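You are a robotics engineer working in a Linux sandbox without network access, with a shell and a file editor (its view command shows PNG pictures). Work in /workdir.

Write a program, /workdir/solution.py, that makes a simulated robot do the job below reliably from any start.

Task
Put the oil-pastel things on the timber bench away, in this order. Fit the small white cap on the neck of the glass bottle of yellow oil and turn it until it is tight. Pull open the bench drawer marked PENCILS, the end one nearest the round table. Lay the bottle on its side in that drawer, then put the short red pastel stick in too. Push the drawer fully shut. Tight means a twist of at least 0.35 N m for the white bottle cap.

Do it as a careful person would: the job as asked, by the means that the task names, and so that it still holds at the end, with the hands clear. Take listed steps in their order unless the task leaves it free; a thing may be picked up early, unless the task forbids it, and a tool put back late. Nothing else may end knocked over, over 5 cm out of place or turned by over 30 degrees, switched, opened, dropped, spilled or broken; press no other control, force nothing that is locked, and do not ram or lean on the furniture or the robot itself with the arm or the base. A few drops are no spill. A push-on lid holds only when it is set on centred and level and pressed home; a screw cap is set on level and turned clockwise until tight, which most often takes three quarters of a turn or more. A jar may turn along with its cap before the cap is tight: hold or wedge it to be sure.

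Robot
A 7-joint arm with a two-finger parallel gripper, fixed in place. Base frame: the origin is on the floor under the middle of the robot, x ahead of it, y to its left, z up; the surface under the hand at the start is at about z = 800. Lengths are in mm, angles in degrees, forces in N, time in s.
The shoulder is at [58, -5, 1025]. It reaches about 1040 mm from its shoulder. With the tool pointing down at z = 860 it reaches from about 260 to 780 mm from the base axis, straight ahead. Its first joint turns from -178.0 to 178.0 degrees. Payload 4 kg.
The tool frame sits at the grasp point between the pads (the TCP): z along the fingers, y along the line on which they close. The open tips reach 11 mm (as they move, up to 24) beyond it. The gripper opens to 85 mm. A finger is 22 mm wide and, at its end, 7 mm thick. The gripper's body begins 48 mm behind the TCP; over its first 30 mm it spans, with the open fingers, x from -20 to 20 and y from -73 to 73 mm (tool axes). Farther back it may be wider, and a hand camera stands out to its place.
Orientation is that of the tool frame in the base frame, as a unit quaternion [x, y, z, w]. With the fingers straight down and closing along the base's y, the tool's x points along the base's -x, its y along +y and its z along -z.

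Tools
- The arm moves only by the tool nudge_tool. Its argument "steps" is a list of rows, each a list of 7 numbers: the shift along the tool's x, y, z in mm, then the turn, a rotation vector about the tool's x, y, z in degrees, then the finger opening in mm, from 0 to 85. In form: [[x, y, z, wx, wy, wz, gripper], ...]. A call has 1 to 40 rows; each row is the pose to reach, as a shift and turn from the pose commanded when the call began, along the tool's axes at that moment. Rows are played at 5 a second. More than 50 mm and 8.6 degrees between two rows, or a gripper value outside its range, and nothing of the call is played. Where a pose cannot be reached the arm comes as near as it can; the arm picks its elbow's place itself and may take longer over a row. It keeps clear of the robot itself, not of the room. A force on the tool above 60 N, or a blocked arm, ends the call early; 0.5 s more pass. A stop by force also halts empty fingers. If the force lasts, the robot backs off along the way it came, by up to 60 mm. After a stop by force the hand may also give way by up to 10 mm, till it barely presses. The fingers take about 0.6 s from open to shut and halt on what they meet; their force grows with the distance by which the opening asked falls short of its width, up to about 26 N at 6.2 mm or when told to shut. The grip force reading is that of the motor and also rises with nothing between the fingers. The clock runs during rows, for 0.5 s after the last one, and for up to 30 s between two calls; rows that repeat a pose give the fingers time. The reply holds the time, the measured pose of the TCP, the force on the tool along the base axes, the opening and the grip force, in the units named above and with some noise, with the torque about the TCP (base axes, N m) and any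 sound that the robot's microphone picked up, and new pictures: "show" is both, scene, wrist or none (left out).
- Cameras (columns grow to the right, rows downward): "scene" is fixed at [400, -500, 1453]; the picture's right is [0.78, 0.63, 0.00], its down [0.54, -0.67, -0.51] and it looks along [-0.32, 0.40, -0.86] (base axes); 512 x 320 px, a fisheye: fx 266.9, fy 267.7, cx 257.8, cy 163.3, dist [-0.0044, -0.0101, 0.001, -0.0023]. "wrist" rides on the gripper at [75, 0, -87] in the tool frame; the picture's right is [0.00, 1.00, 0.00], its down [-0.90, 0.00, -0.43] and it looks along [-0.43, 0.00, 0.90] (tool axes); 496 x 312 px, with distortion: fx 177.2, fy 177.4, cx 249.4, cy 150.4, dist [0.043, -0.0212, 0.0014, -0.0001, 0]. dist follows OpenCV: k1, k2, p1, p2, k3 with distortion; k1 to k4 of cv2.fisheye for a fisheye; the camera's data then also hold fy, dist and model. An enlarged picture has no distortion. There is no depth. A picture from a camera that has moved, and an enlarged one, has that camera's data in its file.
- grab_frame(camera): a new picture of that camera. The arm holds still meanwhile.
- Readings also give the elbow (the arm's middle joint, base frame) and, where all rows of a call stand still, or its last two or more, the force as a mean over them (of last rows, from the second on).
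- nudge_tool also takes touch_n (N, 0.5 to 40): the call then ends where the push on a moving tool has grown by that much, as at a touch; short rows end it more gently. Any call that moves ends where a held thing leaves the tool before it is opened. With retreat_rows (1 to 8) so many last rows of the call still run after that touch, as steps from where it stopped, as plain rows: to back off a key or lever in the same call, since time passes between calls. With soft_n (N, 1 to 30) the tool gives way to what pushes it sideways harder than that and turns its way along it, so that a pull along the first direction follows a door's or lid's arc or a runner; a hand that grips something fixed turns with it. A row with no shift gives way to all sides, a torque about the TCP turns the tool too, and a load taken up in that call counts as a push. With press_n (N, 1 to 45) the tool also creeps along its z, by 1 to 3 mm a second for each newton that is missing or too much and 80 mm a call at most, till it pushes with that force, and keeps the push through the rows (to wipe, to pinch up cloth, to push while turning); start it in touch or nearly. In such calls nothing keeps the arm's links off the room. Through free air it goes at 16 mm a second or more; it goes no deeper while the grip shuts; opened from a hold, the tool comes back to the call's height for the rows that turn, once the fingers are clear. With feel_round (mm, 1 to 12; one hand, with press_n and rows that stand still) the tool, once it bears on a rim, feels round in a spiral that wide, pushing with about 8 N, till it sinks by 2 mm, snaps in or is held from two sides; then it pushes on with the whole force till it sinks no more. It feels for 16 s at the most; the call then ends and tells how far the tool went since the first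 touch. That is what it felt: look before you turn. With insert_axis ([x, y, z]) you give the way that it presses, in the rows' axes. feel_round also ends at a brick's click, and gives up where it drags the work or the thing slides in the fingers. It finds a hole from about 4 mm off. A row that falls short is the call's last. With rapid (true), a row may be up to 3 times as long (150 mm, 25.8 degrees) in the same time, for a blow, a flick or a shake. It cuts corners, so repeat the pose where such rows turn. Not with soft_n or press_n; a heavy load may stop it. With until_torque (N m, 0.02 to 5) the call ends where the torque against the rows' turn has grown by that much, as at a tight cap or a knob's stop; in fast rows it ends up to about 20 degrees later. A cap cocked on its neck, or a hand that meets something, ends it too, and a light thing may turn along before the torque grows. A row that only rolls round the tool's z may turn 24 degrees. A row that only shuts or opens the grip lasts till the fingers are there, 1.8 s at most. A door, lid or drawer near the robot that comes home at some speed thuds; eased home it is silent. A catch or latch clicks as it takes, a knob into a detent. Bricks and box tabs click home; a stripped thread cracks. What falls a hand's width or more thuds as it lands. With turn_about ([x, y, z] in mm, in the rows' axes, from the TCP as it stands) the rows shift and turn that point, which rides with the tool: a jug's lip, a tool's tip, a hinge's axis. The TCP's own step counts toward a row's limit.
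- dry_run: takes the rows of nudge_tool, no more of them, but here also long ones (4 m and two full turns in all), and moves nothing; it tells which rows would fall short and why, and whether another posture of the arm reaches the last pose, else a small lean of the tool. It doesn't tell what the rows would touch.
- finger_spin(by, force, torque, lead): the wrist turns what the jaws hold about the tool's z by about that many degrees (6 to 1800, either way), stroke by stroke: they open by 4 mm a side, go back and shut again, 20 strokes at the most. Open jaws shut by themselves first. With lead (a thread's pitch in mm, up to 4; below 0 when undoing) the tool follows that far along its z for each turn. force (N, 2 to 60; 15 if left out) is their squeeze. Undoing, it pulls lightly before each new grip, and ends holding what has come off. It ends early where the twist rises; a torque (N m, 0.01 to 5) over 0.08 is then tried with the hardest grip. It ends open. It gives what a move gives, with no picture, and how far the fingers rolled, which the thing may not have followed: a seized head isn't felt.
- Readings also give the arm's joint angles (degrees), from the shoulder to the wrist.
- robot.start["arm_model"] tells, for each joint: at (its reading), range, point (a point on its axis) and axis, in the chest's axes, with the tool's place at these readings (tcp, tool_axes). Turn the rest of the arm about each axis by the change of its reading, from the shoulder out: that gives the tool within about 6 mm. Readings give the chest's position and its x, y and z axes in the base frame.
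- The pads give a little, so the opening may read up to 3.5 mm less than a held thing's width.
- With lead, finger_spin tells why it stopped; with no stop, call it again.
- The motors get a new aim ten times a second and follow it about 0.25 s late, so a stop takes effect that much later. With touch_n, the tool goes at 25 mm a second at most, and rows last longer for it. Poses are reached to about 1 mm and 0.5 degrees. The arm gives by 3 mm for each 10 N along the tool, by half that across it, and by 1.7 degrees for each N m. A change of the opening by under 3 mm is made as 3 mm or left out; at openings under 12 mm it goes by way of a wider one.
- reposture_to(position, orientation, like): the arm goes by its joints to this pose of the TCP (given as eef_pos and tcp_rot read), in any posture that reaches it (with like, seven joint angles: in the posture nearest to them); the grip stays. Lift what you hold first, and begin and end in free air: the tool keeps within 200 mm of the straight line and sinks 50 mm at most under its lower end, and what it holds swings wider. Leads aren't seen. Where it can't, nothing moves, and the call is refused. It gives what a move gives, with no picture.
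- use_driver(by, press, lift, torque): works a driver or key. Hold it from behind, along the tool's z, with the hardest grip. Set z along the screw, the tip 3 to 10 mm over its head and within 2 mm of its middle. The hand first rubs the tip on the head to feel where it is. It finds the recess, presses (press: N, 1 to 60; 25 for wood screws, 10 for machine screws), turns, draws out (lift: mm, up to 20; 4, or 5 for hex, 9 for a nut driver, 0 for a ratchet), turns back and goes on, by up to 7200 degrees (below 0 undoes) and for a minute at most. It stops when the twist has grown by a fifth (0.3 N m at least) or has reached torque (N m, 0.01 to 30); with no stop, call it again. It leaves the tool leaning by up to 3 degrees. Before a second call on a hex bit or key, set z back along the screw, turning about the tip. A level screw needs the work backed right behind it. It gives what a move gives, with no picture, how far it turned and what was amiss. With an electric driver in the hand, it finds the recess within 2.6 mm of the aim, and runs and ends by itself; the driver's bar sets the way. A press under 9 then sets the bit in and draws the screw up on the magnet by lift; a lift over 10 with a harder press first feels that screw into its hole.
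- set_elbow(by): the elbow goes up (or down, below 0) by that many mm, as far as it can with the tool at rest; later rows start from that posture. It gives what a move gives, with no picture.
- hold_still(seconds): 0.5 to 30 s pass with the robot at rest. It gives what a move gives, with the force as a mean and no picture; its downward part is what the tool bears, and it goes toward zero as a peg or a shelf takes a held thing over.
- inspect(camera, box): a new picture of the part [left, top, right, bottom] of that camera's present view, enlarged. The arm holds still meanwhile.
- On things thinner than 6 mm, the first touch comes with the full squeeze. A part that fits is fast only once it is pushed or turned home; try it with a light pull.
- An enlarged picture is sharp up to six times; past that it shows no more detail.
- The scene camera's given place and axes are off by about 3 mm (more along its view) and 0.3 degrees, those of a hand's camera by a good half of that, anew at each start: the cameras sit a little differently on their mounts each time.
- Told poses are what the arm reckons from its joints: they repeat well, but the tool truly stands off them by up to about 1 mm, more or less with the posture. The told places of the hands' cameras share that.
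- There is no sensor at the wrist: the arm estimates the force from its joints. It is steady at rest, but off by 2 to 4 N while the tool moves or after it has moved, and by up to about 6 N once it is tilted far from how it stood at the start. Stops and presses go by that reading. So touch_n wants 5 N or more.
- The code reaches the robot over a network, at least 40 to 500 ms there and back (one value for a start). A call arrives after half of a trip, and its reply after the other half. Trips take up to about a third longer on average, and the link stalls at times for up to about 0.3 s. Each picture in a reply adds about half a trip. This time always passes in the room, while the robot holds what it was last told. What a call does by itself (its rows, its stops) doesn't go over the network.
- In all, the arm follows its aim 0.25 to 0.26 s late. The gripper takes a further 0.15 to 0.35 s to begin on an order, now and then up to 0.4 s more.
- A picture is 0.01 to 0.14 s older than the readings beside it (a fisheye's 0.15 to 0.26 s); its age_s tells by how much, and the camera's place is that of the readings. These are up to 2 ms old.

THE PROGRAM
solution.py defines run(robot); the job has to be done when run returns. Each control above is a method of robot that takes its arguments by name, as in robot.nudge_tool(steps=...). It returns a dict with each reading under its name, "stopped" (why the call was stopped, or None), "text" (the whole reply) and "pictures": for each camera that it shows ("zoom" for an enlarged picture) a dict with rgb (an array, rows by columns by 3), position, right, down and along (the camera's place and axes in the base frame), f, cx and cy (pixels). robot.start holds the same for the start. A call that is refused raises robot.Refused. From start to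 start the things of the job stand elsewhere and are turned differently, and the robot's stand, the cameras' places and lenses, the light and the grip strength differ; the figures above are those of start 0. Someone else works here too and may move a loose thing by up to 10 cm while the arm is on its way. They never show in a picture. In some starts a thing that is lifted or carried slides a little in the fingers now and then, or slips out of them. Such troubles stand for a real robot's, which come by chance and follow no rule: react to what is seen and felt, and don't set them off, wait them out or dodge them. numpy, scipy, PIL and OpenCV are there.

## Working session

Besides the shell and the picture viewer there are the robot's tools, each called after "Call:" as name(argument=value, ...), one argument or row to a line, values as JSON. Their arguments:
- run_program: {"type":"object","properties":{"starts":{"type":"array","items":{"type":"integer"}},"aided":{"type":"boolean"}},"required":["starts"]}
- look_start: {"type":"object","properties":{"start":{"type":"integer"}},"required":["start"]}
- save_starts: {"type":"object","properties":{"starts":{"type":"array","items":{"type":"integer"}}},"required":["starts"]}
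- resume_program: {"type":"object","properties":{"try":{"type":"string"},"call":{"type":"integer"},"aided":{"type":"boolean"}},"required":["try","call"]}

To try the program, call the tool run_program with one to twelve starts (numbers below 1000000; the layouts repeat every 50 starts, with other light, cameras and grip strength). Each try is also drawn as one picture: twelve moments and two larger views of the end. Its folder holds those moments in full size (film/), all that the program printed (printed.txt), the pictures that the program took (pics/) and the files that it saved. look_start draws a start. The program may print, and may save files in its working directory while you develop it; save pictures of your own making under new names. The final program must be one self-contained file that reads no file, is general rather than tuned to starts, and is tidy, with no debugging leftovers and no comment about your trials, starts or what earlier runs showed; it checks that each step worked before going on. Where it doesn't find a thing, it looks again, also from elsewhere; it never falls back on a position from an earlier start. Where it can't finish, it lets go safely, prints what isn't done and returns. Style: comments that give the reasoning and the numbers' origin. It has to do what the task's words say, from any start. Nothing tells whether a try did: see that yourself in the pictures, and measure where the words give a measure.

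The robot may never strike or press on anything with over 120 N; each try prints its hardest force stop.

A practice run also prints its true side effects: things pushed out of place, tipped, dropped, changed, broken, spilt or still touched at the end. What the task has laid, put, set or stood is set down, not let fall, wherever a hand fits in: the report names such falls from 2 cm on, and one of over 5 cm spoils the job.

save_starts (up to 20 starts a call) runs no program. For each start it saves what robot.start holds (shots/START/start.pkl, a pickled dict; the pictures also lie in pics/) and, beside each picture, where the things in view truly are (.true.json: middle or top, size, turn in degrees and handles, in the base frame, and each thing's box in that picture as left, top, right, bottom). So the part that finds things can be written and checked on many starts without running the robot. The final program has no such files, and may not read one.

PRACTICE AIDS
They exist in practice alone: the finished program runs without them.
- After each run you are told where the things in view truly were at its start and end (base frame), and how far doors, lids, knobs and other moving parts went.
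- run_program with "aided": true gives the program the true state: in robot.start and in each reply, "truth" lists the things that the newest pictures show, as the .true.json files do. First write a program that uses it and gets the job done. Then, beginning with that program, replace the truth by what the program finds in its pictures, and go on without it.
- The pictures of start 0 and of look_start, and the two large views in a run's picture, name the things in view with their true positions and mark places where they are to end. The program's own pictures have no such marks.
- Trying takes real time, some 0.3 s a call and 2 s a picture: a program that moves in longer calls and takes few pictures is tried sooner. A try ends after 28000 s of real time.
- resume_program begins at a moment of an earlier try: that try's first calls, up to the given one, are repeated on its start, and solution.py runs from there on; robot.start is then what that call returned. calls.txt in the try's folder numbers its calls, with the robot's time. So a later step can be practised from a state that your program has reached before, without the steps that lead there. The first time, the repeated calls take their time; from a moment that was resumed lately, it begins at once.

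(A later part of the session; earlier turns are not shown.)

```bash
cd /workdir; head -c 29000 dev/parts/d_job.py
```

```text
# ---------------------------------------------------------------- the job

HOVER_Z = 1020.0                  # the finger tips pass 40 mm over the bottle
CAP_CARRY_Z = 995.0               # the held cap's rim passes 25 mm over the neck
BOTTLE_CARRY_Z = 896.0            # its foot swings 30 mm over the bench as it is tipped
NEAREST_SPOT = 480.0              # from the shoulder
LOW_GRIP_HEIGHT = 38.0            # held so low, the open bottle can't be tripped by its foot rubbing on the bench
LIFTING_REACH = 900.0             # at 990 the shoulder is too weak for the full bottle, so it is drawn in as it rises
UPRIGHT_REACH = {"bottle": 660.0, "cap": 700.0, "pastel": 700.0}      # with the hand upright over it
PULL = (190.0, 300.0)             # less leaves no room for bottle and hand; the runners end at 340
HALFWAY = 100.0                   # from here on the hand may stand steeply over the handle
HANDLE_OPENING = 36.0
FINGER_TIP, FINGER_HALF_WIDTH = 24.0, 11.0
STANDOFF = {"cap": 70.0, "pastel": 70.0, "bottle": 100.0}
# Points of the bench frame to look at, and from how far round to the side.
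VIEWPOINTS = [(250, -280, 0), (420, -230, 25), (160, -480, -25), (130, -130, -40), (300, -300, 50)]

# Nothing but friction keeps the bottle from turning along with its cap: the
# wrist torque shows 0.0116 N m for each newton on its foot, 4 of them its own.
# So 44 N on the cap hold it up to 0.55 N m, and beyond that it slips, which
# spares the thread.  The pads can't pass that much on; the palm can.
TIGHT = 0.35
RUN_DOWN_PRESS, TIGHTEN_PRESS = 10.0, 44.0
RUN_DOWN_TURN = 270.0             # the cap seats about 245 degrees after it is set on
PALM = 49.0                       # behind the TCP
NECK_PLAY = 1.5                   # how far off the neck's axis the cap still goes on


def pinch_pose(thing, heading, pitch, roll=0.0):
    """A grasp of a low thing: the lowest corner of the shut fingers ends
    2.5 mm over what the thing lies on, beside the thing's middle."""
    sin, cos = np.sin(np.radians(pitch)), np.cos(np.radians(pitch))
    position = at_height(thing.middle, thing.floor + 2.5 + FINGER_TIP * sin + FINGER_HALF_WIDTH * cos)
    return tool_pose(position - FINGER_HALF_WIDTH * cos * level(heading), heading, pitch, roll)


class Job:
    def __init__(self, robot):
        self.hand = Hand(robot)
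        self.planner = self.hand.planner
        self.eyes = Eyes(self.hand)
        self.bench = None             # the bench frame, once it is found
        self.things = {}              # where each was last seen
        self.pulled = 0.0             # how far the drawer is out
        self.capped = False
        self.setbacks = 0             # tries at the present step that didn't work
        self.moves = Counter()        # how often each thing was moved to make way for that step
        self.random = np.random.default_rng(0)

    # ---- what is where

    @property
    def inward(self):
        """The heading in which the drawer shuts."""
        return heading_of(self.bench[:3, 0])

    def reach(self, point):
        return apart(point, self.planner.shoulder)

    def bearing(self, point):
        return heading_of(point - self.planner.shoulder)

    def handle(self, pulled):
        return to_base(self.bench, (HANDLE_X - pulled, DRAWER_Y, HANDLE_Z))

    def drawer_parts(self, pulled):
        frame = self.bench @ make_pose((-pulled, DRAWER_Y, 0), np.eye(3))
        inner, low = FRONT_X + FRONT_THICKNESS, DRAWER_FLOOR_Z - 10
        return [box(frame, (FRONT_X, -FRONT_HALF_WIDTH, low), (inner, FRONT_HALF_WIDTH, DRAWER_TOP_Z)),
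                box(frame, (inner, -DRAWER_HALF_WIDTH - 14, low), (400, -DRAWER_HALF_WIDTH, 745)),
                box(frame, (inner, DRAWER_HALF_WIDTH, low), (400, DRAWER_HALF_WIDTH + 14, 745))]

    def obstacles(self, but=None, drawer=True):
        """The furniture, and all loose things but the one that is handled."""
        found = [box(self.bench, (0, -BENCH_LENGTH, 0), (BENCH_DEPTH, 0, BENCH_Z)),
                 box(self.bench, (CLUTTER_X, -BENCH_LENGTH, 0), (BENCH_DEPTH, CLUTTER_Y, 820)),      # canvases
                 box(self.bench, (530, -BENCH_LENGTH, 0), (BENCH_DEPTH, -460, 880)),     # boards
                 box(self.bench, (480, -BENCH_LENGTH, 0), (BENCH_DEPTH, -950, 1080)),    # paint bottles
                 box(self.bench, (-100, 230, 0), (2000, 2000, 900))]                     # chairs, round table
        if drawer and self.pulled > 0:
            found += self.drawer_parts(self.pulled)
        for name, thing in self.things.items():
            if name != but and (drawer or thing.on_top):
                found.append(rod(*thing.ends(), thing.radius + (8 if name == "bottle" else 0)))
        return found

    def travel(self, posture):
        """Change posture high over the bench, where it doesn't matter what was moved on it."""
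        if self.bench is None:
            below = box(np.eye(4), (-2000, -2000, 0), (2000, 2000, 900))
            obstacles = [below]
        else:
            obstacles = self.obstacles() + [box(self.bench, (0, -BENCH_LENGTH, 0), (BENCH_DEPTH, 0, 975))]
        self.hand.travel(posture, obstacles)

    def hover(self, pose, z=HOVER_Z):
        """A pose high over another, drawn toward the robot as far as the arm needs."""
        pose = raised_to(pose, max(z, pose[2, 3]))
        wrist = backed(pose, WRIST_BEHIND_TCP)[:3, 3] - self.planner.shoulder
        excess = np.hypot(*wrist[:2]) - np.sqrt(max((WRIST_REACH[1] - 25) ** 2 - wrist[2] ** 2, 0))
        return shifted(pose, -max(excess, 0) * level(heading_of(wrist)))

    def way_in(self, grasp, standoff):
        near = backed(grasp, standoff)
        return [self.hover(near), near, grasp]

    def way_out(self, pose, standoff):
        return self.way_in(pose, standoff)[::-1]

    def choose(self, plans, but=None, drawer=True):
        """The more setbacks there were, the less it keeps to the same plan."""
        plans = [plan._replace(cost=plan.cost + self.random.uniform(0, 5 * self.setbacks)) for plan in plans]
        return self.planner.choose(plans, self.obstacles(but, drawer), self.hand.joints)

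    def repeat(self, step):
        """Try a step until it tells that it is done."""
        self.setbacks, self.moves = 0, Counter()
        for _ in range(15):
            try:
                if step():
                    return
            except Slipped:
                self.let_go()
        raise Stuck("a step kept going wrong")

    # ---- looking

    def find_bench(self):
        """Look round from above, since the robot may stand at any side of the corner;
        then check the edges from over the top, where nothing but the ground lies beyond them."""
        views = []
        side = 1 if self.bearing(self.hand.position) > 0 else -1
        # True edges mostly score 0.6 to 0.8, but only 0.4 with the top in shade and the soil in the sun.
        for bearings, height, enough in (((60, 0, -60), 1200, 0.5), ((-90, -30, 30, 90), 1280, 0.4),
                                         ((120, 45, -45, -120), 1130, 0.28)):
            for bearing in side * np.array(bearings):
                position = at_height(self.planner.shoulder + 460 * level(bearing), height)
                choice = self.planner.choose([Plan([tool_pose(position, bearing, 56)], 85.0)], [], self.hand.joints)
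                if choice:
                    self.travel(choice[1])
                    views.append(self.eyes.view())
            self.bench = rough_bench(views)
            if self.bench is not None:
                self.bench, _ = fit_bench(views, self.bench)
                for x, y, swing in VIEWPOINTS[0], VIEWPOINTS[3]:
                    if self.look_from_above(to_base(self.bench, (x, y, BENCH_Z)), swing):
                        bench, score = fit_bench([self.eyes.view()], self.bench)
                        if score > enough:
                            self.bench = bench
                            return
            self.bench = None
        raise Stuck("the bench wasn't found")

    def look_from_above(self, target, side, height=480.0):
        """Put the camera over the near side of a point, with that point well above the fingers in its picture."""
        plans = []
        for slant, swing in itertools.product((20, 28, 36, 44, 12), (0, -15, 15)):
            heading = self.bearing(target) + side + swing
            # The camera looks 25.5 degrees under the fingers' line; the point is to lie 14 over its axis.
            pose = tool_pose(np.zeros(3), heading, 90 - slant + 14 - 25.5)
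            camera = target + height * (UP - np.tan(np.radians(slant)) * level(heading))
            pose = placed(pose, camera - pose[:3, :3] @ CAMERA_IN_TOOL)
            plans.append(Plan([pose], 85.0, 0.3 * abs(slant - 20) + 0.2 * abs(swing)))
        choice = self.choose(plans)
        if choice:
            self.travel(choice[1])
        return bool(choice)

    def guesses(self, name):
        """How and where a thing may lie.  One that slipped may have fallen over, or into the drawer."""
        usual = Thing(name, np.zeros(3), lying=name == "pastel", capped=self.capped)
        top = to_base(self.bench, [(x, y, BENCH_Z) for x in range(4, 640, 4) for y in range(-800, -3, 4)
                                   if x < CLUTTER_X + 20 or y > CLUTTER_Y - 20])
        found = [(usual.resting_on(BENCH_Z), top)]
        if self.pulled > 0:
            lying = usual._replace(lying=True)
            found.append((lying.resting_on(DRAWER_FLOOR_Z), self.drawer_spots(lying.radius, 60)))
            if not usual.lying:
                found.append((lying.resting_on(BENCH_Z), top[::3]))
        return found

    def need(self, *names):
        """Search for those of the things whose place isn't known: from one
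        viewpoint after another, first in whole pictures, then part by part."""
        viewpoints = list(VIEWPOINTS)
        if self.pulled > 0:
            viewpoints.insert(1, (-self.pulled / 2, DRAWER_Y, 0))
        for enlarged, (x, y, side) in itertools.product((False, True), viewpoints):
            target = to_base(self.bench, (x, y, BENCH_Z))
            if set(names) - set(self.things) and self.look_from_above(target, side):
                for centre in disc(target, 150, 150) if enlarged else [target]:
                    view = self.eyes.zoom(centre, 250) if enlarged else self.eyes.view()
                    for name in sorted(set(names) - set(self.things)):
                        thing = self.eyes.find(view, self.guesses(name))
                        if thing:
                            self.things[name] = thing
        if set(names) - set(self.things):
            raise Stuck("not found: " + ", ".join(sorted(set(names) - set(self.things))))

    def look_again(self, name, supposed):
        """See a thing anew from where the hand is; gives how far it is from where it was supposed."""
        seen = self.eyes.find_again(self.things.pop(name))
        if seen is None:
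            return np.inf
        self.things[name] = seen
        return supposed.change_to(seen)

    # ---- picking up and setting down

    def pick(self, name, choice, width):
        """Play a plan's first three poses and take hold of the thing.

        It is looked at again on the way, since someone may have moved it.  Gives it
        as it lay, or None, with the hand back up, if that didn't work.  From then on
        its place counts as unknown, so that it is searched for should it slip.
        """
        plan, posture = choice
        high, near, grasp = plan.poses[:3]
        planned = self.things[name]
        self.travel(posture)
        self.hand.grip(plan.opening)
        if self.look_again(name, planned) > 25:
            self.setbacks += name not in self.things
            return None
        near = planned.carry_along(near, self.things[name])
        self.hand.go(near)
        if self.look_again(name, planned) < 30:
            grasp = planned.carry_along(grasp, self.things[name])
            near = backed(grasp, STANDOFF[name])
            self.hand.go(near, backed(grasp, 0.55 * STANDOFF[name]), speed=100)
            if self.look_again(name, self.things[name]) < 8 and not self.hand.feel(grasp, speed=25):
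                self.hand.settle(grasp)
                if abs(self.hand.grip(0) - width) < 5:
                    self.hand.trail = [self.hand.pose]
                    return self.things.pop(name)
                self.hand.grip(plan.opening)
        self.hand.go(near, high)
        self.setbacks += 1
        return None

    def set_down(self, pose, opening):
        """Lower what is held until it bears, also if it slid in the fingers, and let go.
        A touch that comes early may be a flicker of the force reading, and is tried again, firmer."""
        for force in (6, 12):
            if not self.hand.feel(shifted(pose, -45 * UP), force, speed=12):
                raise Stuck("nothing was felt under the held thing")
            if self.hand.position[2] < pose[2, 3] + 5:
                break
        self.hand.grip(opening)

    def let_go(self):
        """Take what is still carried back the way it came and set it down; then clear off."""
        trail = self.hand.trail
        opening = min(85, self.hand.width + 26)
        if trail and self.hand.grip(0) > 5:       # the fingers take a moment to shut on nothing
            self.hand.go(*trail[:0:-1], speed=120, within=8)
            if self.hand.width > 5:
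                self.set_down(trail[0], opening)
        self.hand.grip(opening)
        self.hand.go(*self.way_out(self.hand.pose, 40)[1:], speed=120)

    def well_placed(self, thing):
        """Within the upright hand's reach, and off the bench's edges."""
        x, y, _ = to_local(self.bench, thing.middle)
        return NEAREST_SPOT - 40 < self.reach(thing.middle) < UPRIGHT_REACH[thing.name] and x > 40 and y < -40

    def free_spots(self, name):
        """Some places on the bench, with their costs, that the upright hand reaches: away
        from the edges and the other things, and not in the hand's way to those."""
        grid = [(x, y, BENCH_Z) for x in range(50, 460, 15) for y in range(-640, -49, 15) if x < 260 or y > -400]
        spots = to_base(self.bench, grid)
        reach = np.linalg.norm((spots - self.planner.shoulder)[:, :2], axis=1)
        way = np.linalg.norm(spots - at_height(self.things[name].middle, BENCH_Z), axis=1)
        fit = (reach > NEAREST_SPOT) & (reach < UPRIGHT_REACH[name] - 12) & (way > 25 + 50 * self.moves[name])
        costs = (0.04 * np.abs(reach - 585) + 0.015 * way
                 + 0.12 * np.maximum(0, 100 - np.abs(grid)[:, :2].min(axis=1)))
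        for other in self.things.values():
            if other.name != name and other.on_top:
                foot = at_height(other.middle, BENCH_Z)
                gap = np.linalg.norm(spots - foot, axis=1)
                fit &= gap > 95
                costs += 0.1 * np.maximum(0, 170 - gap)
                if name == "bottle" and other.name == "cap" and self.reach(foot) > UPRIGHT_REACH["cap"]:
                    costs += 0.15 * np.maximum(0, 200 - rod(at_height(self.planner.shoulder, BENCH_Z), foot, 0)(spots))
        chosen = []
        while fit.any() and len(chosen) < 10:
            best = np.argmin(np.where(fit, costs, np.inf))
            chosen.append((costs[best], spots[best]))
            fit &= np.linalg.norm(spots - spots[best], axis=1) > 40
        return chosen

    def moving_plans(self, name):
        """A thing is carried just over the bench, and higher only where something lies between."""
        thing = self.things[name]
        foot = at_height(thing.middle, BENCH_Z)
        others = [other for other in self.things.values() if other.name != name and other.on_top]
        drag = max(0, self.reach(foot) - LIFTING_REACH) if name == "bottle" else 0
        plans, grasps = [], self.grasps(name, LOW_GRIP_HEIGHT)
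        for cost, spot in self.free_spots(name):
            track = rod(foot, spot, thing.footprint + 12)
            crossed = {other.name for other in others if track(at_height(other.middle, BENCH_Z)) < other.footprint}
            if crossed and drag > 0:
                continue
            lift = 36.0 if crossed else 14.0
            for grasp, swing in itertools.product(grasps, (0, -30, 30)):
                begin = grasp.poses[0]
                change = wrapped(self.bearing(spot) - self.bearing(foot)) + swing
                rotation = turn("z", change)
                moved = thing._replace(middle=at_height(spot, thing.middle[2]), heading=thing.heading + change)
                end = make_pose(spot + rotation @ (begin[:3, 3] - foot), rotation @ begin[:3, :3])
                way_in, way_out = self.way_in(begin, STANDOFF[name]), self.way_out(end, STANDOFF[name])
                lifted, over = shifted(begin, lift * UP + drag * unit(spot - foot)), shifted(end, lift * UP)
                arch = way_in[1::-1] + way_out[:0:-1] if "bottle" in crossed else []
                plans.append(Plan([*way_in, lifted, *arch, over, *way_out], grasp.opening,
                                  cost + grasp.cost + 0.05 * abs(swing) + 0.5 * lift + 5 * len(arch), (grasp.note, moved)))
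        return plans

    def move_on_bench(self, choice):
        """Play a plan whose note holds a thing's width and the thing as it is to end; tells whether it was taken."""
        plan = choice[0]
        width, moved = plan.note
        if not self.pick(moved.name, choice, width):
            return False
        begin, lifted, *way, end, back, high = plan.poses[2:]
        self.hand.go(shifted(self.hand.pose, (lifted - begin)[:3, 3]), speed=60, within=8)
        self.hand.go(*way, speed=110, spin=25, within=8)
        self.set_down(end, plan.opening)
        self.things[moved.name] = moved
        self.hand.go(back, speed=120)
        self.hand.go(high)
        return True

    def rearrange(self, name):
        """Move a thing to a better place.  Where there is no way, or that hasn't helped, another may be in the way."""
        wanted = self.things[name]
        done = self.moves if self.well_placed(wanted) else {**self.moves, name: 0}
        on_top = [thing for thing in self.things.values() if thing.on_top]
        on_top.sort(key=lambda thing: (done.get(thing.name, 0), apart(thing.middle, wanted.middle)))
        for thing in on_top:
            choice = self.choose(self.moving_plans(thing.name), but=thing.name)
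            if choice:
                self.moves[thing.name] += self.move_on_bench(choice)
                return
        raise Stuck(f"the {name} is out of reach")

    def grasps(self, name, height=BOTTLE_GRIP_HEIGHT):
        """Ways to take a thing, each a plan of one pose with the width of a good hold.
        A standing bottle is taken at that height over its foot."""
        thing = self.things[name]
        bearing = self.bearing(thing.middle)
        found = []
        if name == "bottle" and thing.lying:
            middle = thing.middle + (BOTTLE_GRIP_HEIGHT - thing.length / 2) * level(thing.heading)
            for lean in (0, 15, -15, 29, -29, 45, -45):
                pose = backed(tool_pose(middle, thing.heading, 90 + lean), 3)
                found.append(Plan([pose], 85.0, 0.1 * abs(lean), 2 * BOTTLE_RADIUS))
        elif name == "bottle":
            # From the side, so that a quarter turn lays it down with the hand above it.
            for pitch, swing in itertools.product((15, 22, 29), range(-75, 76, 15)):
                middle = at_height(thing.middle, thing.floor + height)
                pose = backed(tool_pose(middle, bearing + swing, pitch), 3)
                found.append(Plan([pose], 85.0, 0.06 * abs(swing) + 0.2 * abs(pitch - 22), 2 * BOTTLE_RADIUS))
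        elif not thing.lying:
            for pitch, swing in itertools.product((80, 70, 60, 50, 40, 30), range(-90, 91, 30)):
                found.append(Plan([pinch_pose(thing, bearing + swing, pitch)], 60.0,
                                  0.15 * (90 - pitch) + 0.03 * abs(swing), 2 * CAP_RADIUS))
        else:
            for pitch, quarter in itertools.product((80, 70, 60, 50, 40, 32, 25, 20), (0, 90, 180, 270)):
                by_ends = quarter % 180 > 0
                width = thing.length if by_ends else 2 * thing.radius
                # Fingers that close on a lying thing turn it straight, so they may come askew.
                for skew in (0, -8, 8) if by_ends else (0, -15, 15, -30, 30, -45, 45):
                    heading = thing.heading + quarter + skew
                    swing = abs(wrapped(heading - bearing))
                    if swing < 100:
                        cost = 0.15 * (90 - pitch) + 0.02 * swing + 0.25 * abs(skew) + 6 * by_ends
                        opening = min(85.0, width + 30 + 0.8 * abs(skew))
                        found.append(Plan([pinch_pose(thing, heading, pitch)], opening, cost, width))
        return self.planner.sift(found, self.obstacles(name))

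    # ---- step 1: the cap

    def capping_plans(self):
        cap, bottle = self.things["cap"], self.things["bottle"]
        plans = []
        for roll, more in itertools.product(range(-180, 180, 20), (0, -60, -120)):
            grasp = pinch_pose(cap, self.bearing(cap.middle), 90, roll)
            over = placed(rolled(grasp, more), at_height(bottle.middle, CAP_CARRY_Z))
            poses = self.way_in(grasp, STANDOFF["cap"]) + [backed(grasp, 40), self.hover(grasp, CAP_CARRY_Z), over]
            for stroke in (180, 300):
                turns = [rolled(over, stroke * part / 3) for part in (1, 2, 3)]
                plans.append(Plan(poses + turns, 60.0, 0.02 * abs(more) + 0.04 * (300 - stroke), stroke))
        return plans

    def righting_plans(self):
        """Ways to move a fallen cap and tip it away from the hand, by 75 degrees; it topples the rest of a
        quarter turn.  That lays an inverted cap on its side, and the same once more stands it up."""
        cap = self.things["cap"]
        plans = []
        for plan in self.moving_plans("cap"):
            *way, over, end, _, _ = plan.poses
            grasp, (width, moved) = way[2], plan.note
            heading, pitch = heading_and_pitch(end)
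            if width == 2 * CAP_RADIUS and pitch < 55:
                end = tool_pose(end[:3, 3] + 10 * UP, heading, pitch + 75)
                tipped = Thing("cap", to_base(end, to_local(grasp, cap.middle)), heading + 180, not cap.lying)
                # A lying cap is to be met from the side of its top, so that had best face the robot.
                cost = (40 * (grasp[:3, 2] @ level(cap.heading) > 0) if cap.lying
                        else 0.15 * abs(wrapped(heading - self.bearing(moved.middle))))
                poses = [*way, raised_to(end, over[2, 3] + 10), *self.way_out(end, 40)]
                plans.append(Plan(poses, plan.opening, plan.cost + cost, (width, tipped.resting_on(BENCH_Z))))
        return plans

    def cap_bottle(self):
        self.need("bottle", "cap", "pastel")
        if not self.well_placed(self.things["bottle"]):
            self.rearrange("bottle")
            return False
        fallen = self.things["cap"].lying or self.things["cap"].inverted
        choice = self.choose(self.righting_plans() if fallen else self.capping_plans(), but="cap")
        if choice is None:
            self.rearrange("cap")
            return False
        if fallen:
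            self.move_on_bench(choice)
            self.setbacks += 1
            return False
        cap = self.pick("cap", choice, 2 * CAP_RADIUS)
        if not cap:
            return False
        held = to_local(self.hand.pose, cap.middle)
        self.hand.go(*choice[0].poses[3:6])
        if self.look_again("bottle", self.things["bottle"]) > 25 or not self.set_cap_on(held):
            self.let_go()
            self.things["cap"] = cap
            self.setbacks += 1
            return False
        self.run_cap_down(choice[0].note)
        # The torque is read to about 0.06 N m, so a close first result is followed by another go.
        if not any(self.tighten_cap() >= TIGHT + margin for margin in (0.08, 0.03, 0, 0, 0)):
            raise Stuck("the cap didn't get tight")
        self.capped = True
        self.things["bottle"] = self.things["bottle"]._replace(capped=True)
        self.hand.go(raised_to(self.hand.pose, CAP_CARRY_Z), self.hover(self.hand.pose))
        return True

    def set_cap_on(self, held):
        """Lower the cap, which is held at that point of the tool frame, onto the neck; tells
        whether it went on.  Where it lands on the rim it is lifted and tried at the likeliest
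        place that is left: sliding it about would tip the bottle."""
        upright = tool_pose(np.zeros(3), heading_of(self.hand.pose[:3, 0]), 90)
        bottle = self.things["bottle"]
        above = at_height(bottle.middle, BENCH_Z + BOTTLE_HEIGHT + CAP_HEIGHT / 2 + 12)
        self.hand.go(placed(upright, above - upright[:3, :3] @ held))
        places = disc(np.zeros(3), 6, 0.5)
        fits = 1 / (1 + np.exp(4 * (np.linalg.norm(places[:, None] - places, axis=-1) - NECK_PLAY)))
        chance = (1 + np.sum(places ** 2, axis=1) / 4) ** -2.5
        for _ in range(10):
            cap, mouth = self.eyes.cap_and_neck(Thing("cap", to_base(self.hand.pose, held)), bottle)
            if cap is None or mouth is None:
                break
            held = to_local(self.hand.pose, cap)
            on_rim = mouth + CAP_HEIGHT / 2 * UP - upright[:3, :3] @ held
            aim = placed(upright, on_rim + places[np.argmax(fits @ chance)])
            self.hand.settle(shifted(aim, 5 * UP))
            touched = self.hand.feel(shifted(aim, -24 * UP), speed=12)
            landed = self.hand.position - on_rim
            if touched and landed[2] < -9:        # it sinks by 15 mm onto the thread
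                self.hand.trail = []
                return True
            chance *= 1 - 0.9 * fits[np.argmin(np.linalg.norm(places - at_height(landed, 0), axis=1))]
            self.hand.go(raised_to(self.hand.pose, on_rim[2] + 9))
        return False

    def run_cap_down(self, stroke):
        """Turn the cap between the pads till it seats; the bottle then turns along."""
        left = RUN_DOWN_TURN
        while True:
            self.hand.press(RUN_DOWN_PRESS)
            self.hand.twist(min(stroke, left), 45, press_n=RUN_DOWN_PRESS)
            self.hand.press(1, rows=8)
            pose = self.hand.pose
            self.hand.grip(85)
            left -= stroke
            if left <= 0:
                return
            self.hand.twist(-stroke, 70)
            self.hand.settle(rolled(pose, -stroke))
            self.hand.grip(0)

    def tighten_cap(self):
        """Press the palm on the cap and turn; gives the torque that was reached."""
        pose = self.hand.pose
        on_cap = tool_pose(at_height(pose[:3, 3], BENCH_Z + CAPPED_HEIGHT - PALM), heading_of(pose[:3, 0]), 90)
        self.hand.go(rolled(shifted(on_cap, 18 * UP), -65), speed=80)
        # The force readings have an offset, so the same steps are made in free air first.
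        idle = np.mean([self.hand.turn_step(4) for _ in range(4)], axis=0)
        self.hand.settle(placed(self.hand.pose, on_cap[:3, 3] + 12 * UP))
        if not self.hand.feel(shifted(self.hand.pose, -22 * UP), speed=15):
            raise Stuck("the cap wasn't felt on the bottle")
        # The arm sags outward as it presses, which would lever the bottle onto its
        # rim.  Giving way by 0.4 mm a newton takes that push off again.
        load, given, torques = idle, np.zeros(3), []
        for force, angle in [(16, 0), (24, 0), (32, 0), (39, 0), (TIGHTEN_PRESS, 0)] + [(TIGHTEN_PRESS, 4)] * 9:
            way = 0.4 * at_height(load - idle, 0)
            load = self.hand.turn_step(angle, way, press_n=force)
            given += way
            torques.append(load[2] - idle[2])
        self.hand.turn_step(0, -given, rows=14, press_n=1)
        self.hand.go(placed(self.hand.pose, on_cap[:3, 3] + 30 * UP), speed=60)
        return np.mean(torques[-5:])

    # ---- steps 2 and 5: the drawer

    def handle_choice(self, now, then):
        """A way to take the bar, between a finger above and one below it, and to
        slide the drawer from one opening to another."""
        out = -self.bench[:3, 0]
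        grasps = []
        for pitch, swing, roll in itertools.product((20, 30, 40, 50, 60, 68), (0, -15, 15, -30, 30), (-90, 90)):
            grasp = tool_pose(self.handle(now), self.inward, pitch, roll)
            # The bar lies in the pads' plane however the hand swings about its closing line.
            # It is held 11 mm from the tips, which so stay clear of the drawer's front.
            grasp = backed(make_pose(grasp[:3, 3], grasp[:3, :3] @ turn("y", swing)), 11)
            grasps.append(Plan([grasp], HANDLE_OPENING, 0.12 * abs(swing) + 0.15 * abs(pitch - 35)))
        plans = [plan._replace(poses=self.way_in(plan.poses[0], 60)
         
```

```bash
cd /workdir; tail -c +28600 dev/parts/d_job.py; cat dev/parts/y_log.py dev/parts/z_fault.py; cat dev/fault.py; cat dev/t19.py
```

```text
ver the hand swings about its closing line.
            # It is held 11 mm from the tips, which so stay clear of the drawer's front.
            grasp = backed(make_pose(grasp[:3, 3], grasp[:3, :3] @ turn("y", swing)), 11)
            grasps.append(Plan([grasp], HANDLE_OPENING, 0.12 * abs(swing) + 0.15 * abs(pitch - 35)))
        plans = [plan._replace(poses=self.way_in(plan.poses[0], 60)
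                               + self.way_out(shifted(plan.poses[0], (then - now) * out), 60), note=then)
                 for plan in self.planner.sift(grasps, self.drawer_parts(now))]
        return self.choose(plans, drawer=False)

    def longest_pull(self):
        """How far the drawer can come out, clear of the robot's own plate, and be shut again."""
        edge = np.linspace((FRONT_X, DRAWER_Y - FRONT_HALF_WIDTH, 720), (FRONT_X, DRAWER_Y + FRONT_HALF_WIDTH, 720), 34)
        for pull in np.arange(PULL[1], PULL[0] - 1, -10):
            if (PLATE(to_base(self.bench, edge - (pull, 0, 0))).min() > 18
                    and self.handle_choice(HALFWAY, pull) and self.handle_choice(pull + 5, HALFWAY)):
                return pull
        raise Stuck("there is no room to open the drawer")

    def see_handle(self):
        """Gives the handle's place, or None.  While the drawer is untouched this near
        look corrects the bench frame; later it tells how far the drawer is out."""
        seen = self.eyes.find_handle(self.bench, self.handle(self.pulled))
        if seen is not None and self.pulled == 0:
            self.bench = shifted(self.bench, at_height(seen - self.handle(0), 0))
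        elif seen is not None:
            self.pulled = (self.handle(0) - seen) @ self.bench[:3, 0]
        return seen

    def take_handle(self, goal):
        """Grip the handle so as to slide the drawer to the goal or, where no one grip
        does for all the way, to halfway.  Gives that opening, or None if it didn't work."""
        choice = self.handle_choice(self.pulled, goal)
        if choice is None and abs(self.pulled - HALFWAY) > 30:
            choice = self.handle_choice(self.pulled, HALFWAY)
        if choice is None:
            raise Stuck("the drawer's handle is out of reach")
        plan, posture = choice
        high, near, grasp = plan.poses[:3]
        expected = self.handle(self.pulled)
        self.travel(posture)
        self.hand.opening = HANDLE_OPENING
        self.hand.go(near)
        seen = self.see_handle()
        if seen is not None and apart(seen, expected) < 30:
            grasp = shifted(grasp, seen - expected)
            self.hand.go(backed(grasp, 40))
            if not self.hand.feel(grasp, speed=25) and abs(self.hand.grip(0) - HANDLE_WIDTH) < 5:
                return plan.note
            self.hand.grip(HANDLE_OPENING)
        self.hand.go(near, high)
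        self.setbacks += 1
        return None

    def slide_drawer(self, goal):
        """Slide the drawer toward an opening, and look where it ends; tells whether it came up against a stop."""
        stop = self.take_handle(goal)
        if stop is None:
            return False
        inward, begin = self.bench[:3, 0], self.hand.pose
        end = shifted(begin, (self.pulled - stop) * inward)
        # The hand gives way to the runners.  The last bit home is eased, until the stop is felt.
        self.hand.move(end if stop > 0 else shifted(end, -15 * inward), speed=100, soft_n=10)
        home = stop == 0 and self.hand.feel(shifted(end, 25 * inward), force=12, speed=5)
        self.pulled += (begin[:3, 3] - self.hand.position) @ inward
        self.hand.grip(HANDLE_OPENING)
        _, near, high = self.way_out(self.hand.pose, 60)
        self.hand.go(near)
        self.see_handle()
        self.hand.go(high)
        return home

    def open_drawer(self):
        pull = self.longest_pull()
        self.slide_drawer(pull)
        return self.pulled > pull - 15

    def shut_drawer(self):
        # Two looks at the handle from different sides may differ by some 6 mm.
        return self.slide_drawer(0.0) and self.pulled < 8

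    # ---- steps 3 and 4: into the drawer

    def drawer_spots(self, margin, count=9):
        """Points on the floor of the drawer's open part."""
        front = FRONT_X + FRONT_THICKNESS - self.pulled
        grid = itertools.product(np.linspace(front + margin, -margin, count),
                                 DRAWER_Y + np.linspace(margin - DRAWER_HALF_WIDTH, DRAWER_HALF_WIDTH - margin, count + 2),
                                 [DRAWER_FLOOR_Z])
        return to_base(self.bench, list(grid))

    def stays_where_it_fell(self, name, choice):
        """What has slipped into the drawer is taken again and put in its place, unless the hand can't get at it."""
        return not self.things[name].on_top and (choice is None or self.setbacks > 2)

    def laying_poses(self, lean):
        """Tool poses that have the bottle lying in the drawer, if the fingers lean that much toward its foot."""
        walls = self.obstacles("bottle")
        found = []
        for spot, swing in itertools.product(self.drawer_spots(48), range(0, 360, 30)):
            heading = self.inward + swing
            middle = spot + BOTTLE_RADIUS * UP
            axis = middle + np.outer((29 - BOTTLE_GRIP_HEIGHT, 45, CAPPED_HEIGHT - BOTTLE_GRIP_HEIGHT - 17), level(heading))
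            # The foot's rim stands out 12 mm more than a ball would.
            gaps = distance_from(walls, axis) - (BOTTLE_RADIUS + 6, BOTTLE_RADIUS, CAP_RADIUS + 7)
            if gaps.min() > 10:
                # Along the drawer it doesn't roll when that is shut; at one side it leaves room for the pastel.
                # Room beyond its foot is for the case that it slides in the fingers on the way.
                aside = abs(to_local(self.bench, middle)[1] - DRAWER_Y)
                spare = distance_from(walls, axis[0] - 35 * level(heading)) - BOTTLE_RADIUS
                cost = (0.1 * abs(wrapped(swing, 180)) + 0.15 * max(0, 65 - aside)
                        + 0.5 * max(0, 25 - gaps.min()) + 0.25 * max(0, 8 - spare))
                pose = backed(tool_pose(middle, heading, 90 + lean), 3)
                found.append(Plan([pose, raised_to(pose, BOTTLE_CARRY_Z)], 85.0, cost, heading))
        return self.planner.sift(found, walls)

    def bottle_plans(self):
        plans, lays = [], {}
        for grasp in self.grasps("bottle"):
            begin = grasp.poses[0]
            heading, pitch = heading_and_pitch(begin)
            tip = 0 if self.things["bottle"].lying else 90
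            if pitch not in lays:
                lays[pitch] = self.laying_poses(pitch + tip - 90)[:30]
            for lay in lays[pitch]:
                end, over = lay.poses
                lifted = raised_to(begin, BOTTLE_CARRY_Z)
                short = wrapped(lay.note - heading)
                for change in (short, short - np.copysign(360, short)):
                    if abs(change) < 215:
                        turning = [tool_pose(lifted[:3, 3] + part * (over[:3, 3] - lifted[:3, 3]),
                                             heading + part ** 2 * change, pitch + tip * np.sin(np.pi / 2 * part))
                                   for part in (0.25, 0.5, 0.75)]
                        high = self.hover(tool_pose(over[:3, 3], lay.note, 90))       # from here all of it shows
                        poses = self.way_in(begin, STANDOFF["bottle"]) + [lifted, *turning, over, end, over, high]
                        plans.append(Plan(poses, 85.0, grasp.cost + lay.cost + 0.02 * abs(change), lay.note))
        return plans

    def lay_bottle(self):
        """It is in once it has borne on the drawer's floor, still held at its full width."""
        self.need("bottle")
        choice = self.choose(self.bottle_plans(), but="bottle")
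        if self.stays_where_it_fell("bottle", choice):
            return True
        if choice is None:
            self.rearrange("bottle")
            return False
        bottle = self.pick("bottle", choice, 2 * BOTTLE_RADIUS)
        if not bottle:
            return False
        *way, end, over, high = choice[0].poses[4:]
        gripped = self.hand.pose
        for poses, speed in ([raised_to(gripped, BOTTLE_CARRY_Z)], 100), (way, 200):
            self.hand.go(*poses, speed=speed, within=8)
            # Held far above its centre of mass it would swing down, or its foot would meet the drawer's rim.
            if not bottle.lying and self.eyes.sag(bottle, gripped) > 10:
                raise Slipped()
        if self.hand.feel(shifted(end, 35 * UP), force=12, speed=25):
            raise Slipped()
        self.set_down(end, 85)
        heading = choice[0].note
        middle = backed(end, -3)[:3, 3] + (CAPPED_HEIGHT / 2 - BOTTLE_GRIP_HEIGHT) * level(heading)
        laid = Thing("bottle", middle, heading, lying=True, capped=True)
        self.hand.go(over, high)
        # It may roll a little, and the pastel is to go beside it.
        self.things["bottle"] = self.eyes.find_again(laid) or laid
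        return True

    def pastel_plans(self):
        pastel = self.things["pastel"]
        obstacles = self.obstacles("pastel")
        plans = []
        for pitch in (90, 75, 60):
            ends = []
            for spot, heading in itertools.product(self.drawer_spots(38), self.inward + np.arange(0, 360, 30)):
                lying = pastel._replace(middle=spot + PASTEL_WIDTH / 2 * UP, heading=heading)
                gap = distance_from(obstacles, np.linspace(*lying.ends(), 5)).min()
                if gap > 20:
                    pose = pinch_pose(lying, heading, pitch)
                    ends.append(Plan([pose, raised_to(pose, 870)], 36.0, 0.2 * max(0, 60 - gap), lying))
            ends = self.planner.sift(ends, obstacles)
            for heading, end in itertools.product((pastel.heading, pastel.heading + 180), ends[:130]):
                grasp = pinch_pose(pastel, heading, pitch)
                over = raised_to(end.poses[0], 870)
                poses = self.way_in(grasp, STANDOFF["pastel"]) + [raised_to(grasp, 860), over, end.poses[0], over, self.hover(over)]
                change = abs(wrapped(end.note.heading - heading))
                plans.append(Plan(poses, 36.0, end.cost + 0.2 * (90 - pitch) + 0.02 * change, end.note))
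        return plans

    def put_pastel(self):
        self.need("pastel")
        choice = self.choose(self.pastel_plans(), but="pastel")
        if self.stays_where_it_fell("pastel", choice):
            return True
        if choice is None:
            self.rearrange("pastel")
            return False
        if not self.pick("pastel", choice, PASTEL_WIDTH):
            return False
        *way, end, over, high = choice[0].poses[3:]
        self.hand.go(*way, shifted(end, 15 * UP))
        self.set_down(end, 30)
        self.hand.go(shifted(end, 70 * UP))
        self.things["pastel"] = choice[0].note
        seen = self.look_again("pastel", choice[0].note) < 60
        self.hand.go(over, high)
        self.setbacks += not seen
        return seen


def run(robot):
    job = Job(robot)
    steps = [("capping the bottle", job.cap_bottle), ("opening the drawer", job.open_drawer),
             ("laying the bottle in the drawer", job.lay_bottle), ("putting the pastel in", job.put_pastel),
             ("shutting the drawer", job.shut_drawer)]
    try:
        job.find_bench()
        while steps:
            job.repeat(steps[0][1])
            steps.pop(0)
    except (Stuck, robot.Refused) as trouble:
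        print(f"Stopped: {trouble}. Not done: {', '.join(name for name, _ in steps)}.")
        try:
            job.let_go()
        except (Stuck, Slipped, robot.Refused):
            print("The hand couldn't be taken clear.")


# ================= DEV: logging
import sys, builtins, pickle, traceback
_f = open('log.txt', 'w')
def print(*a):
    builtins.print(*a, file=_f, flush=True)
    if str(a[0]).startswith(('Stopped', '!!', 'The hand')): builtins.print(*a)
JOB = [None]; TRUTH = {}; NPIC = [0]
NAMES = {"bottle": "linseed oil bottle", "cap": "white bottle cap", "pastel": "dark red pastel"}
class Log:
    def __init__(s, r): s.r = r; s.start = r.start; s.Refused = r.Refused; s.n = 0; s.d0 = 0
    def __getattr__(s, name):
        def call(**kw):
            st = []; f = sys._getframe(1)
            while f and f.f_code.co_name not in ('repeat', 'run', '_run'): st.append(f.f_code.co_name); f = f.f_back
            try: o = getattr(s.r, name)(**kw)
            except s.Refused as e: print('REFUSED', name, e); raise
            s.n += 1
            where = '<'.join(x for x in st if x not in ('play', 'move', '<genexpr>', 'logged'))
            if 'eef_pos' in o:
                extra = [p for p in o['text'].split('\n') if p.split(':')[0] not in ('time', 'eef_pos', 'tcp_rot', 'force', 'moment', 'grip_width', 'grasp_force', 'joint angles', 'elbow', 'chest position', 'chest axes', "joints allow a turn about the tool's z of", 'truth')]
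                print(s.n, f"t{o['time']:.0f}", where, 'p', o['eef_pos'], 'F', o['force'], 'M', o['moment'], 'w', o['grip_width'], o['grasp_force'], 'j', [round(j) for j in o['joint angles']], '|'.join(extra)[:400])
                if o['stopped'] and 'touch_n' not in kw: print('!! stop', s.n, where, o['stopped'])
            else:
                TRUTH.update({k['name']: k for k in o.get('truth') or []})
                j = JOB[0]; pic = dict(*o['pictures'].values()); pic['rgb'] = cv2.imencode('.jpg', pic['rgb'], [cv2.IMWRITE_JPEG_QUALITY, 97])[1]
                pickle.dump(dict(pic=pic, truth=dict(TRUTH), pose=j.hand.pose, width=j.hand.width, pulled=j.pulled, capped=j.capped, bench=j.bench, things={k: tuple(t) for k, t in j.things.items()}),
                            open(f'v{s.n:03d}_{[x for x in st if x != "logged"][1]}.pkl', 'wb'))
                print(s.n, 'PIC', where)
            return o
        return call
def _wrap(owner, name, show):
    inner = owner[name] if isinstance(owner, dict) else getattr(owner, name)
    def logged(*a, **k):
        r = inner(*a, **k); show(r, *a); return r
    if isinstance(owner, dict): owner[name] = logged
    else: setattr(owner, name, logged)
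def _err(t):
    k = TRUTH.get(NAMES[t.name]); return '' if k is None else f"err {(t.middle - k['centre'])[:2]} tilt {k.get('tilt')}"
_wrap(Eyes, 'close_look', lambda r, s, t: print('  LOOK', t.name, r[0].middle, round(float(r[0].heading)), 'lying' * r[0].lying + 'INVERTED' * bool(r[0].inverted), f'score {r[1]:.2f} change {t.change_to(r[0]):.1f}', _err(r[0])))
_wrap(Eyes, 'find_again', lambda r, s, t: (r is None or t.change_to(r) > 15) and print('!! again', t.name, t.middle, None if r is None else r.middle))
_wrap(Eyes, 'cap_and_neck', lambda r, s, c, b: print('  CAPNECK', r, 'from', c.middle, b.middle, [TRUTH.get(NAMES[n], {}).get('centre') for n in ('cap', 'bottle')]))
_wrap(Eyes, 'find_handle', lambda r, s, b, e: print('  HANDLE' if r is not None else '!! no handle', None if r is None else (r - e) @ b[:3, :3], JOB[0].pulled))
_wrap(globals(), 'fit_bench', lambda r, v, b: print('  BENCH', r[0][:2, 3], round(heading_of(r[0][:3, 0]), 1), round(r[1], 2)))
_wrap(Job, 'tighten_cap', lambda r, s: print('  TORQUE' if r >= TIGHT else '!! torque', round(r, 2)))
_wrap(Eyes, 'sag', lambda r, s, t, g: print('  SAG' if abs(r) < 7 else '!! sag', r, t.middle))
_wrap(Job, 'let_go', lambda r, s: print('!! let go', s.hand.robot.n))
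_wrap(Job, 'pick', lambda r, s, n, c, w: r is None and print('!! pick failed', n, s.hand.robot.n))
_wrap(Job, 'set_cap_on', lambda r, s, h: r or print('!! cap not on', s.hand.robot.n))
_Job = Job
class Job(_Job):
    def __init__(s, r): JOB[0] = s; _Job.__init__(s, r)
_run = run
def run(robot):
    np.set_printoptions(precision=1, suppress=True)
    _run(Log(robot))


# ================= DEV: injected faults
FAULTS = __FAULTS__
_Log = Log
class Log(_Log):
    def __init__(s, r):
        _Log.__init__(s, r)
        key = [round(x) for x in r.start['joint angles']]
        s.faults = [list(f) for f in FAULTS.get(tuple(key), [])]; s.fired = {}
        if not s.faults: print('!! no fault for', key)
    def nudge_tool(s, **kw):
        st = []; f = sys._getframe(1)
        while f and f.f_code.co_name not in ('repeat', 'run', '_run'): st.append(f.f_code.co_name); f = f.f_back
        where = '<'.join(x for x in st if x not in ('play', 'move', '<genexpr>', 'logged'))
        for f in s.faults:
            if f[0] == 'drop' and where.startswith(f[1]) and JOB[0].hand.trail:
                f[2] -= 1
                if f[2] == 0:
                    k = int(len(kw['steps']) * f[3]); w = min(85, JOB[0].hand.width + 14)
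                    while len(kw['steps']) < k + f[4]: kw['steps'].append(list(kw['steps'][-1]))
                    for row in kw['steps'][k:k + f[4]]: row[6] = w
                    kw['steps'] += [[*kw['steps'][-1][:6], 0.0]] * 4
                    print('!! FAULT', f, s.n + 1)
        return _Log.__getattr__(s, 'nudge_tool')(**kw)
_look = Job.look_again
def look_again(s, name, supposed):
    for f in s.hand.robot.faults:
        if f[0] == 'move' and f[1] == name:
            f[2] -= 1
            if f[2] == 0:
                t = s.things[name]; supposed = s.things[name] = t._replace(middle=t.middle + 95 * level(f[3]), heading=t.heading + 40 * t.lying)
                print('!! FAULT', f, s.hand.robot.n + 1)
    return _look(s, name, supposed)
Job.look_again = look_again
_close = Eyes.close_look
def close_look(s, thing):
    t, q = _close(s, thing)
    if t.name == 'cap' and not t.lying and any(f[0] == 'flip' and f[1] for f in s.hand.robot.faults): t = t._replace(inverted=True)
    return t, q
Eyes.close_look = close_look
_mob = Job.move_on_bench
def move_on_bench(s, choice):
    r = _mob(s, choice); moved = choice[0].note[1]
    if moved.name == 'cap': print('!! cap moved', r, moved.lying, s.hand.robot.n)
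    for f in s.hand.robot.faults:
        if r and f[0] == 'flip' and moved.name == 'cap' and moved.lying:
            f[1] = 0
            if f[2]: s.things.pop('cap'); f[2] = 0
    return r
Job.move_on_bench = move_on_bench
import sys,pickle
spec=eval(sys.argv[1]); F={}
for s,f in spec.items():
    F[tuple(round(x) for x in pickle.load(open(f'/workdir/shots/{s%50}/start.pkl','rb'))['joint angles'])]=f
assert len(F)==len(spec)
open('/workdir/solution.py','a').write(open('/workdir/dev/parts/z_fault.py').read().replace('__FAULTS__',repr(F)))
from t6 import *
import re,sys
HOLLOW=rim(21.5,13.9,180,-165,1,24)
CAP_OUT=np.vstack([rim(21.3, 17.3, 90, 270, 4), flanks(4, 18, 17.3, 3, 3), rim(0, 17.3, -80, 80, 3)])
rows=[]
for d in sorted(glob.glob('/workdir/runs/02[6-9]_*')+glob.glob('/workdir/runs/03*')):
    if not glob.glob(d+'/log.txt'): continue
    log=open(d+'/log.txt').read().split('\n'); k=0
    for i,l in enumerate(log[:-1]):
        m=re.match(r'  LOOK cap \[(.*?)\] \S+  score (\S+)',log[i+1])
        if m and 'PIC zoom' in l and float(m.group(2))>0.5:
            k+=1
            if k>5 and '032_start11' not in d or k>12: continue
            v=load(glob.glob(f'{d}/v{int(l.split()[0]):03d}_*')[0]); w=V(v); t=Thing('cap',np.array(m.group(1).split(),float))
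            z=np.zeros((1,3))
            h=w.edge_score(w.bright,*lay_out(w,HOLLOW,(t.middle-11*UP)[None],UP),1.5)[0]
            ly=t._replace(lying=True).resting_on(800); P=disc(ly.middle,16,2)
            sh=np.vstack([np.column_stack([(P-ly.middle)[:,:2],np.full(len(P),s)]) for s in np.radians(np.arange(0,360,15))*17])
            b=sh[np.argmax(rate(w,ly,sh,4.0,CAP_OUT))]
            fin=max(1.0,1.2*w.pixel_size(t.middle))
            b,q=climb(lambda s,r: rate(w,ly,s,r,CAP_OUT),b,4.0,fin)
            rows.append((lab(v['file']),float(m.group(2)),round(h,2),round(q,2),round(np.linalg.norm(w.position-t.middle)),v['truth'].get(NAMES['cap'],{}).get('tilt')))
import pickle; pickle.dump(rows,open('/tmp/rows.pkl','wb'))
print(len(rows))
print('hollow',sorted(rows,key=lambda r:-r[2])[:22])
print('lying',sorted(rows,key=lambda r:r[1]-r[3])[:25])
print(np.percentile([r[3] for r in rows],[10,50,90,100]),np.percentile([r[1] for r in rows],[0,10,50,90,100]))
```

```bash
cd /workdir; ls runs | tail -40; ls dev; cat dev/fk.sh; cat dev/vv.py dev/vl.py | head -120; nproc
```

```text
029_start154
029_start155
029_start156
029_start157
029_start166
030_start139
030_start155
030_start157
030_start158
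030_start159
030_start160
030_start161
030_start162
030_start163
030_start164
030_start165
030_start166
031_start2
031_start3
031_start4
031_start5
031_start6
031_start7
031_start8
031_start9
032_start10
032_start11
032_start12
032_start13
032_start14
032_start16
032_start17
032_start5
033_start11
033_start12
033_start13
033_start18
033_start19
033_start20
033_start21
build.sh
e1.py
e2.py
e3.py
e4.py
ends.py
fake.py
fault.py
fk.sh
kin.py
m1.py
mont.py
movers.py
movers2.py
movers3.py
moves.py
old
parts
pq.sh
pr.sh
show.py
slides.py
summ.py
t1.py
t10.py
t11.py
t12.py
t13.py
t14.py
t15.py
t16.py
t17.py
t18.py
t19.py
t2.py
t3.py
t4.py
t5.py
t6.py
t7.py
t8.py
t9.py
truth.py
vl.py
vv.py
xlib.py
#!/bin/bash
# fk.sh A B : run fake on A..B in two halves
export OMP_NUM_THREADS=1; M=$(( ($1+$2)/2 ))
(python /workdir/dev/fake.py $(seq $1 $M | awk '$1%50<40') > /tmp/a.txt 2>&1 &  python /workdir/dev/fake.py $(seq $((M+1)) $2 | awk '$1%50<40') > /tmp/b.txt 2>&1; wait)
cat /tmp/a.txt /tmp/b.txt | sed -E 's/ Not done.*//' | cut -c1-240
import sys
from vl import *
def ns(*parts):
    g={}; exec(compile(''.join(open(f'/workdir/dev/parts/{p}.py').read() for p in parts),'sol','exec'),g); return g
def true_bench(v):
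    dr=v['truth'].get('pencils drawer')
    if dr is None: return None
    a=-np.array(dr['axis'][:2],float); a/=np.linalg.norm(a); u=np.array([-a[1],a[0]]); h=np.array(dr['handles'][0][:2])+a*dr.get('slid_to',0)
    T=np.eye(4); T[:2,0]=a; T[:2,1]=u; T[:2,3]=h+25*a+280*u; return T
import pickle,glob,cv2,numpy as np
def load(f):
    v=pickle.load(open(f,'rb')); v['pic']['rgb']=cv2.imdecode(v['pic']['rgb'],1); v['file']=f; return v
def files(tag,runs='0[12][0-9]_*'):
    return sorted(glob.glob(f'/workdir/runs/{runs}/v*_{tag}.pkl'))
def mont(ims,cols,out,scale=1,labels=None):
    ims=[cv2.resize(i,None,fx=scale,fy=scale,interpolation=cv2.INTER_AREA if scale<1 else cv2.INTER_CUBIC) if scale!=1 else i for i in ims]
    h=max(i.shape[0] for i in ims); w=max(i.shape[1] for i in ims); rows=-(-len(ims)//cols)
    M=np.zeros((rows*h,cols*w,3),np.uint8)
    for k,i in enumerate(ims):
        if i.ndim==2: i=np.dstack([i]*3)
        y,x=k//cols*h,k%cols*w; M[y:y+i.shape[0],x:x+i.shape[1]]=i
        if labels: cv2.putText(M,str(labels[k]),(x+2,y+12),0,0.42,(0,255,255),1)
    cv2.imwrite(out,M[...,::-1])
def lab(f): p=f.split('/'); return p[-2].split('start')[1]+':'+p[-1][1:4]
2
```

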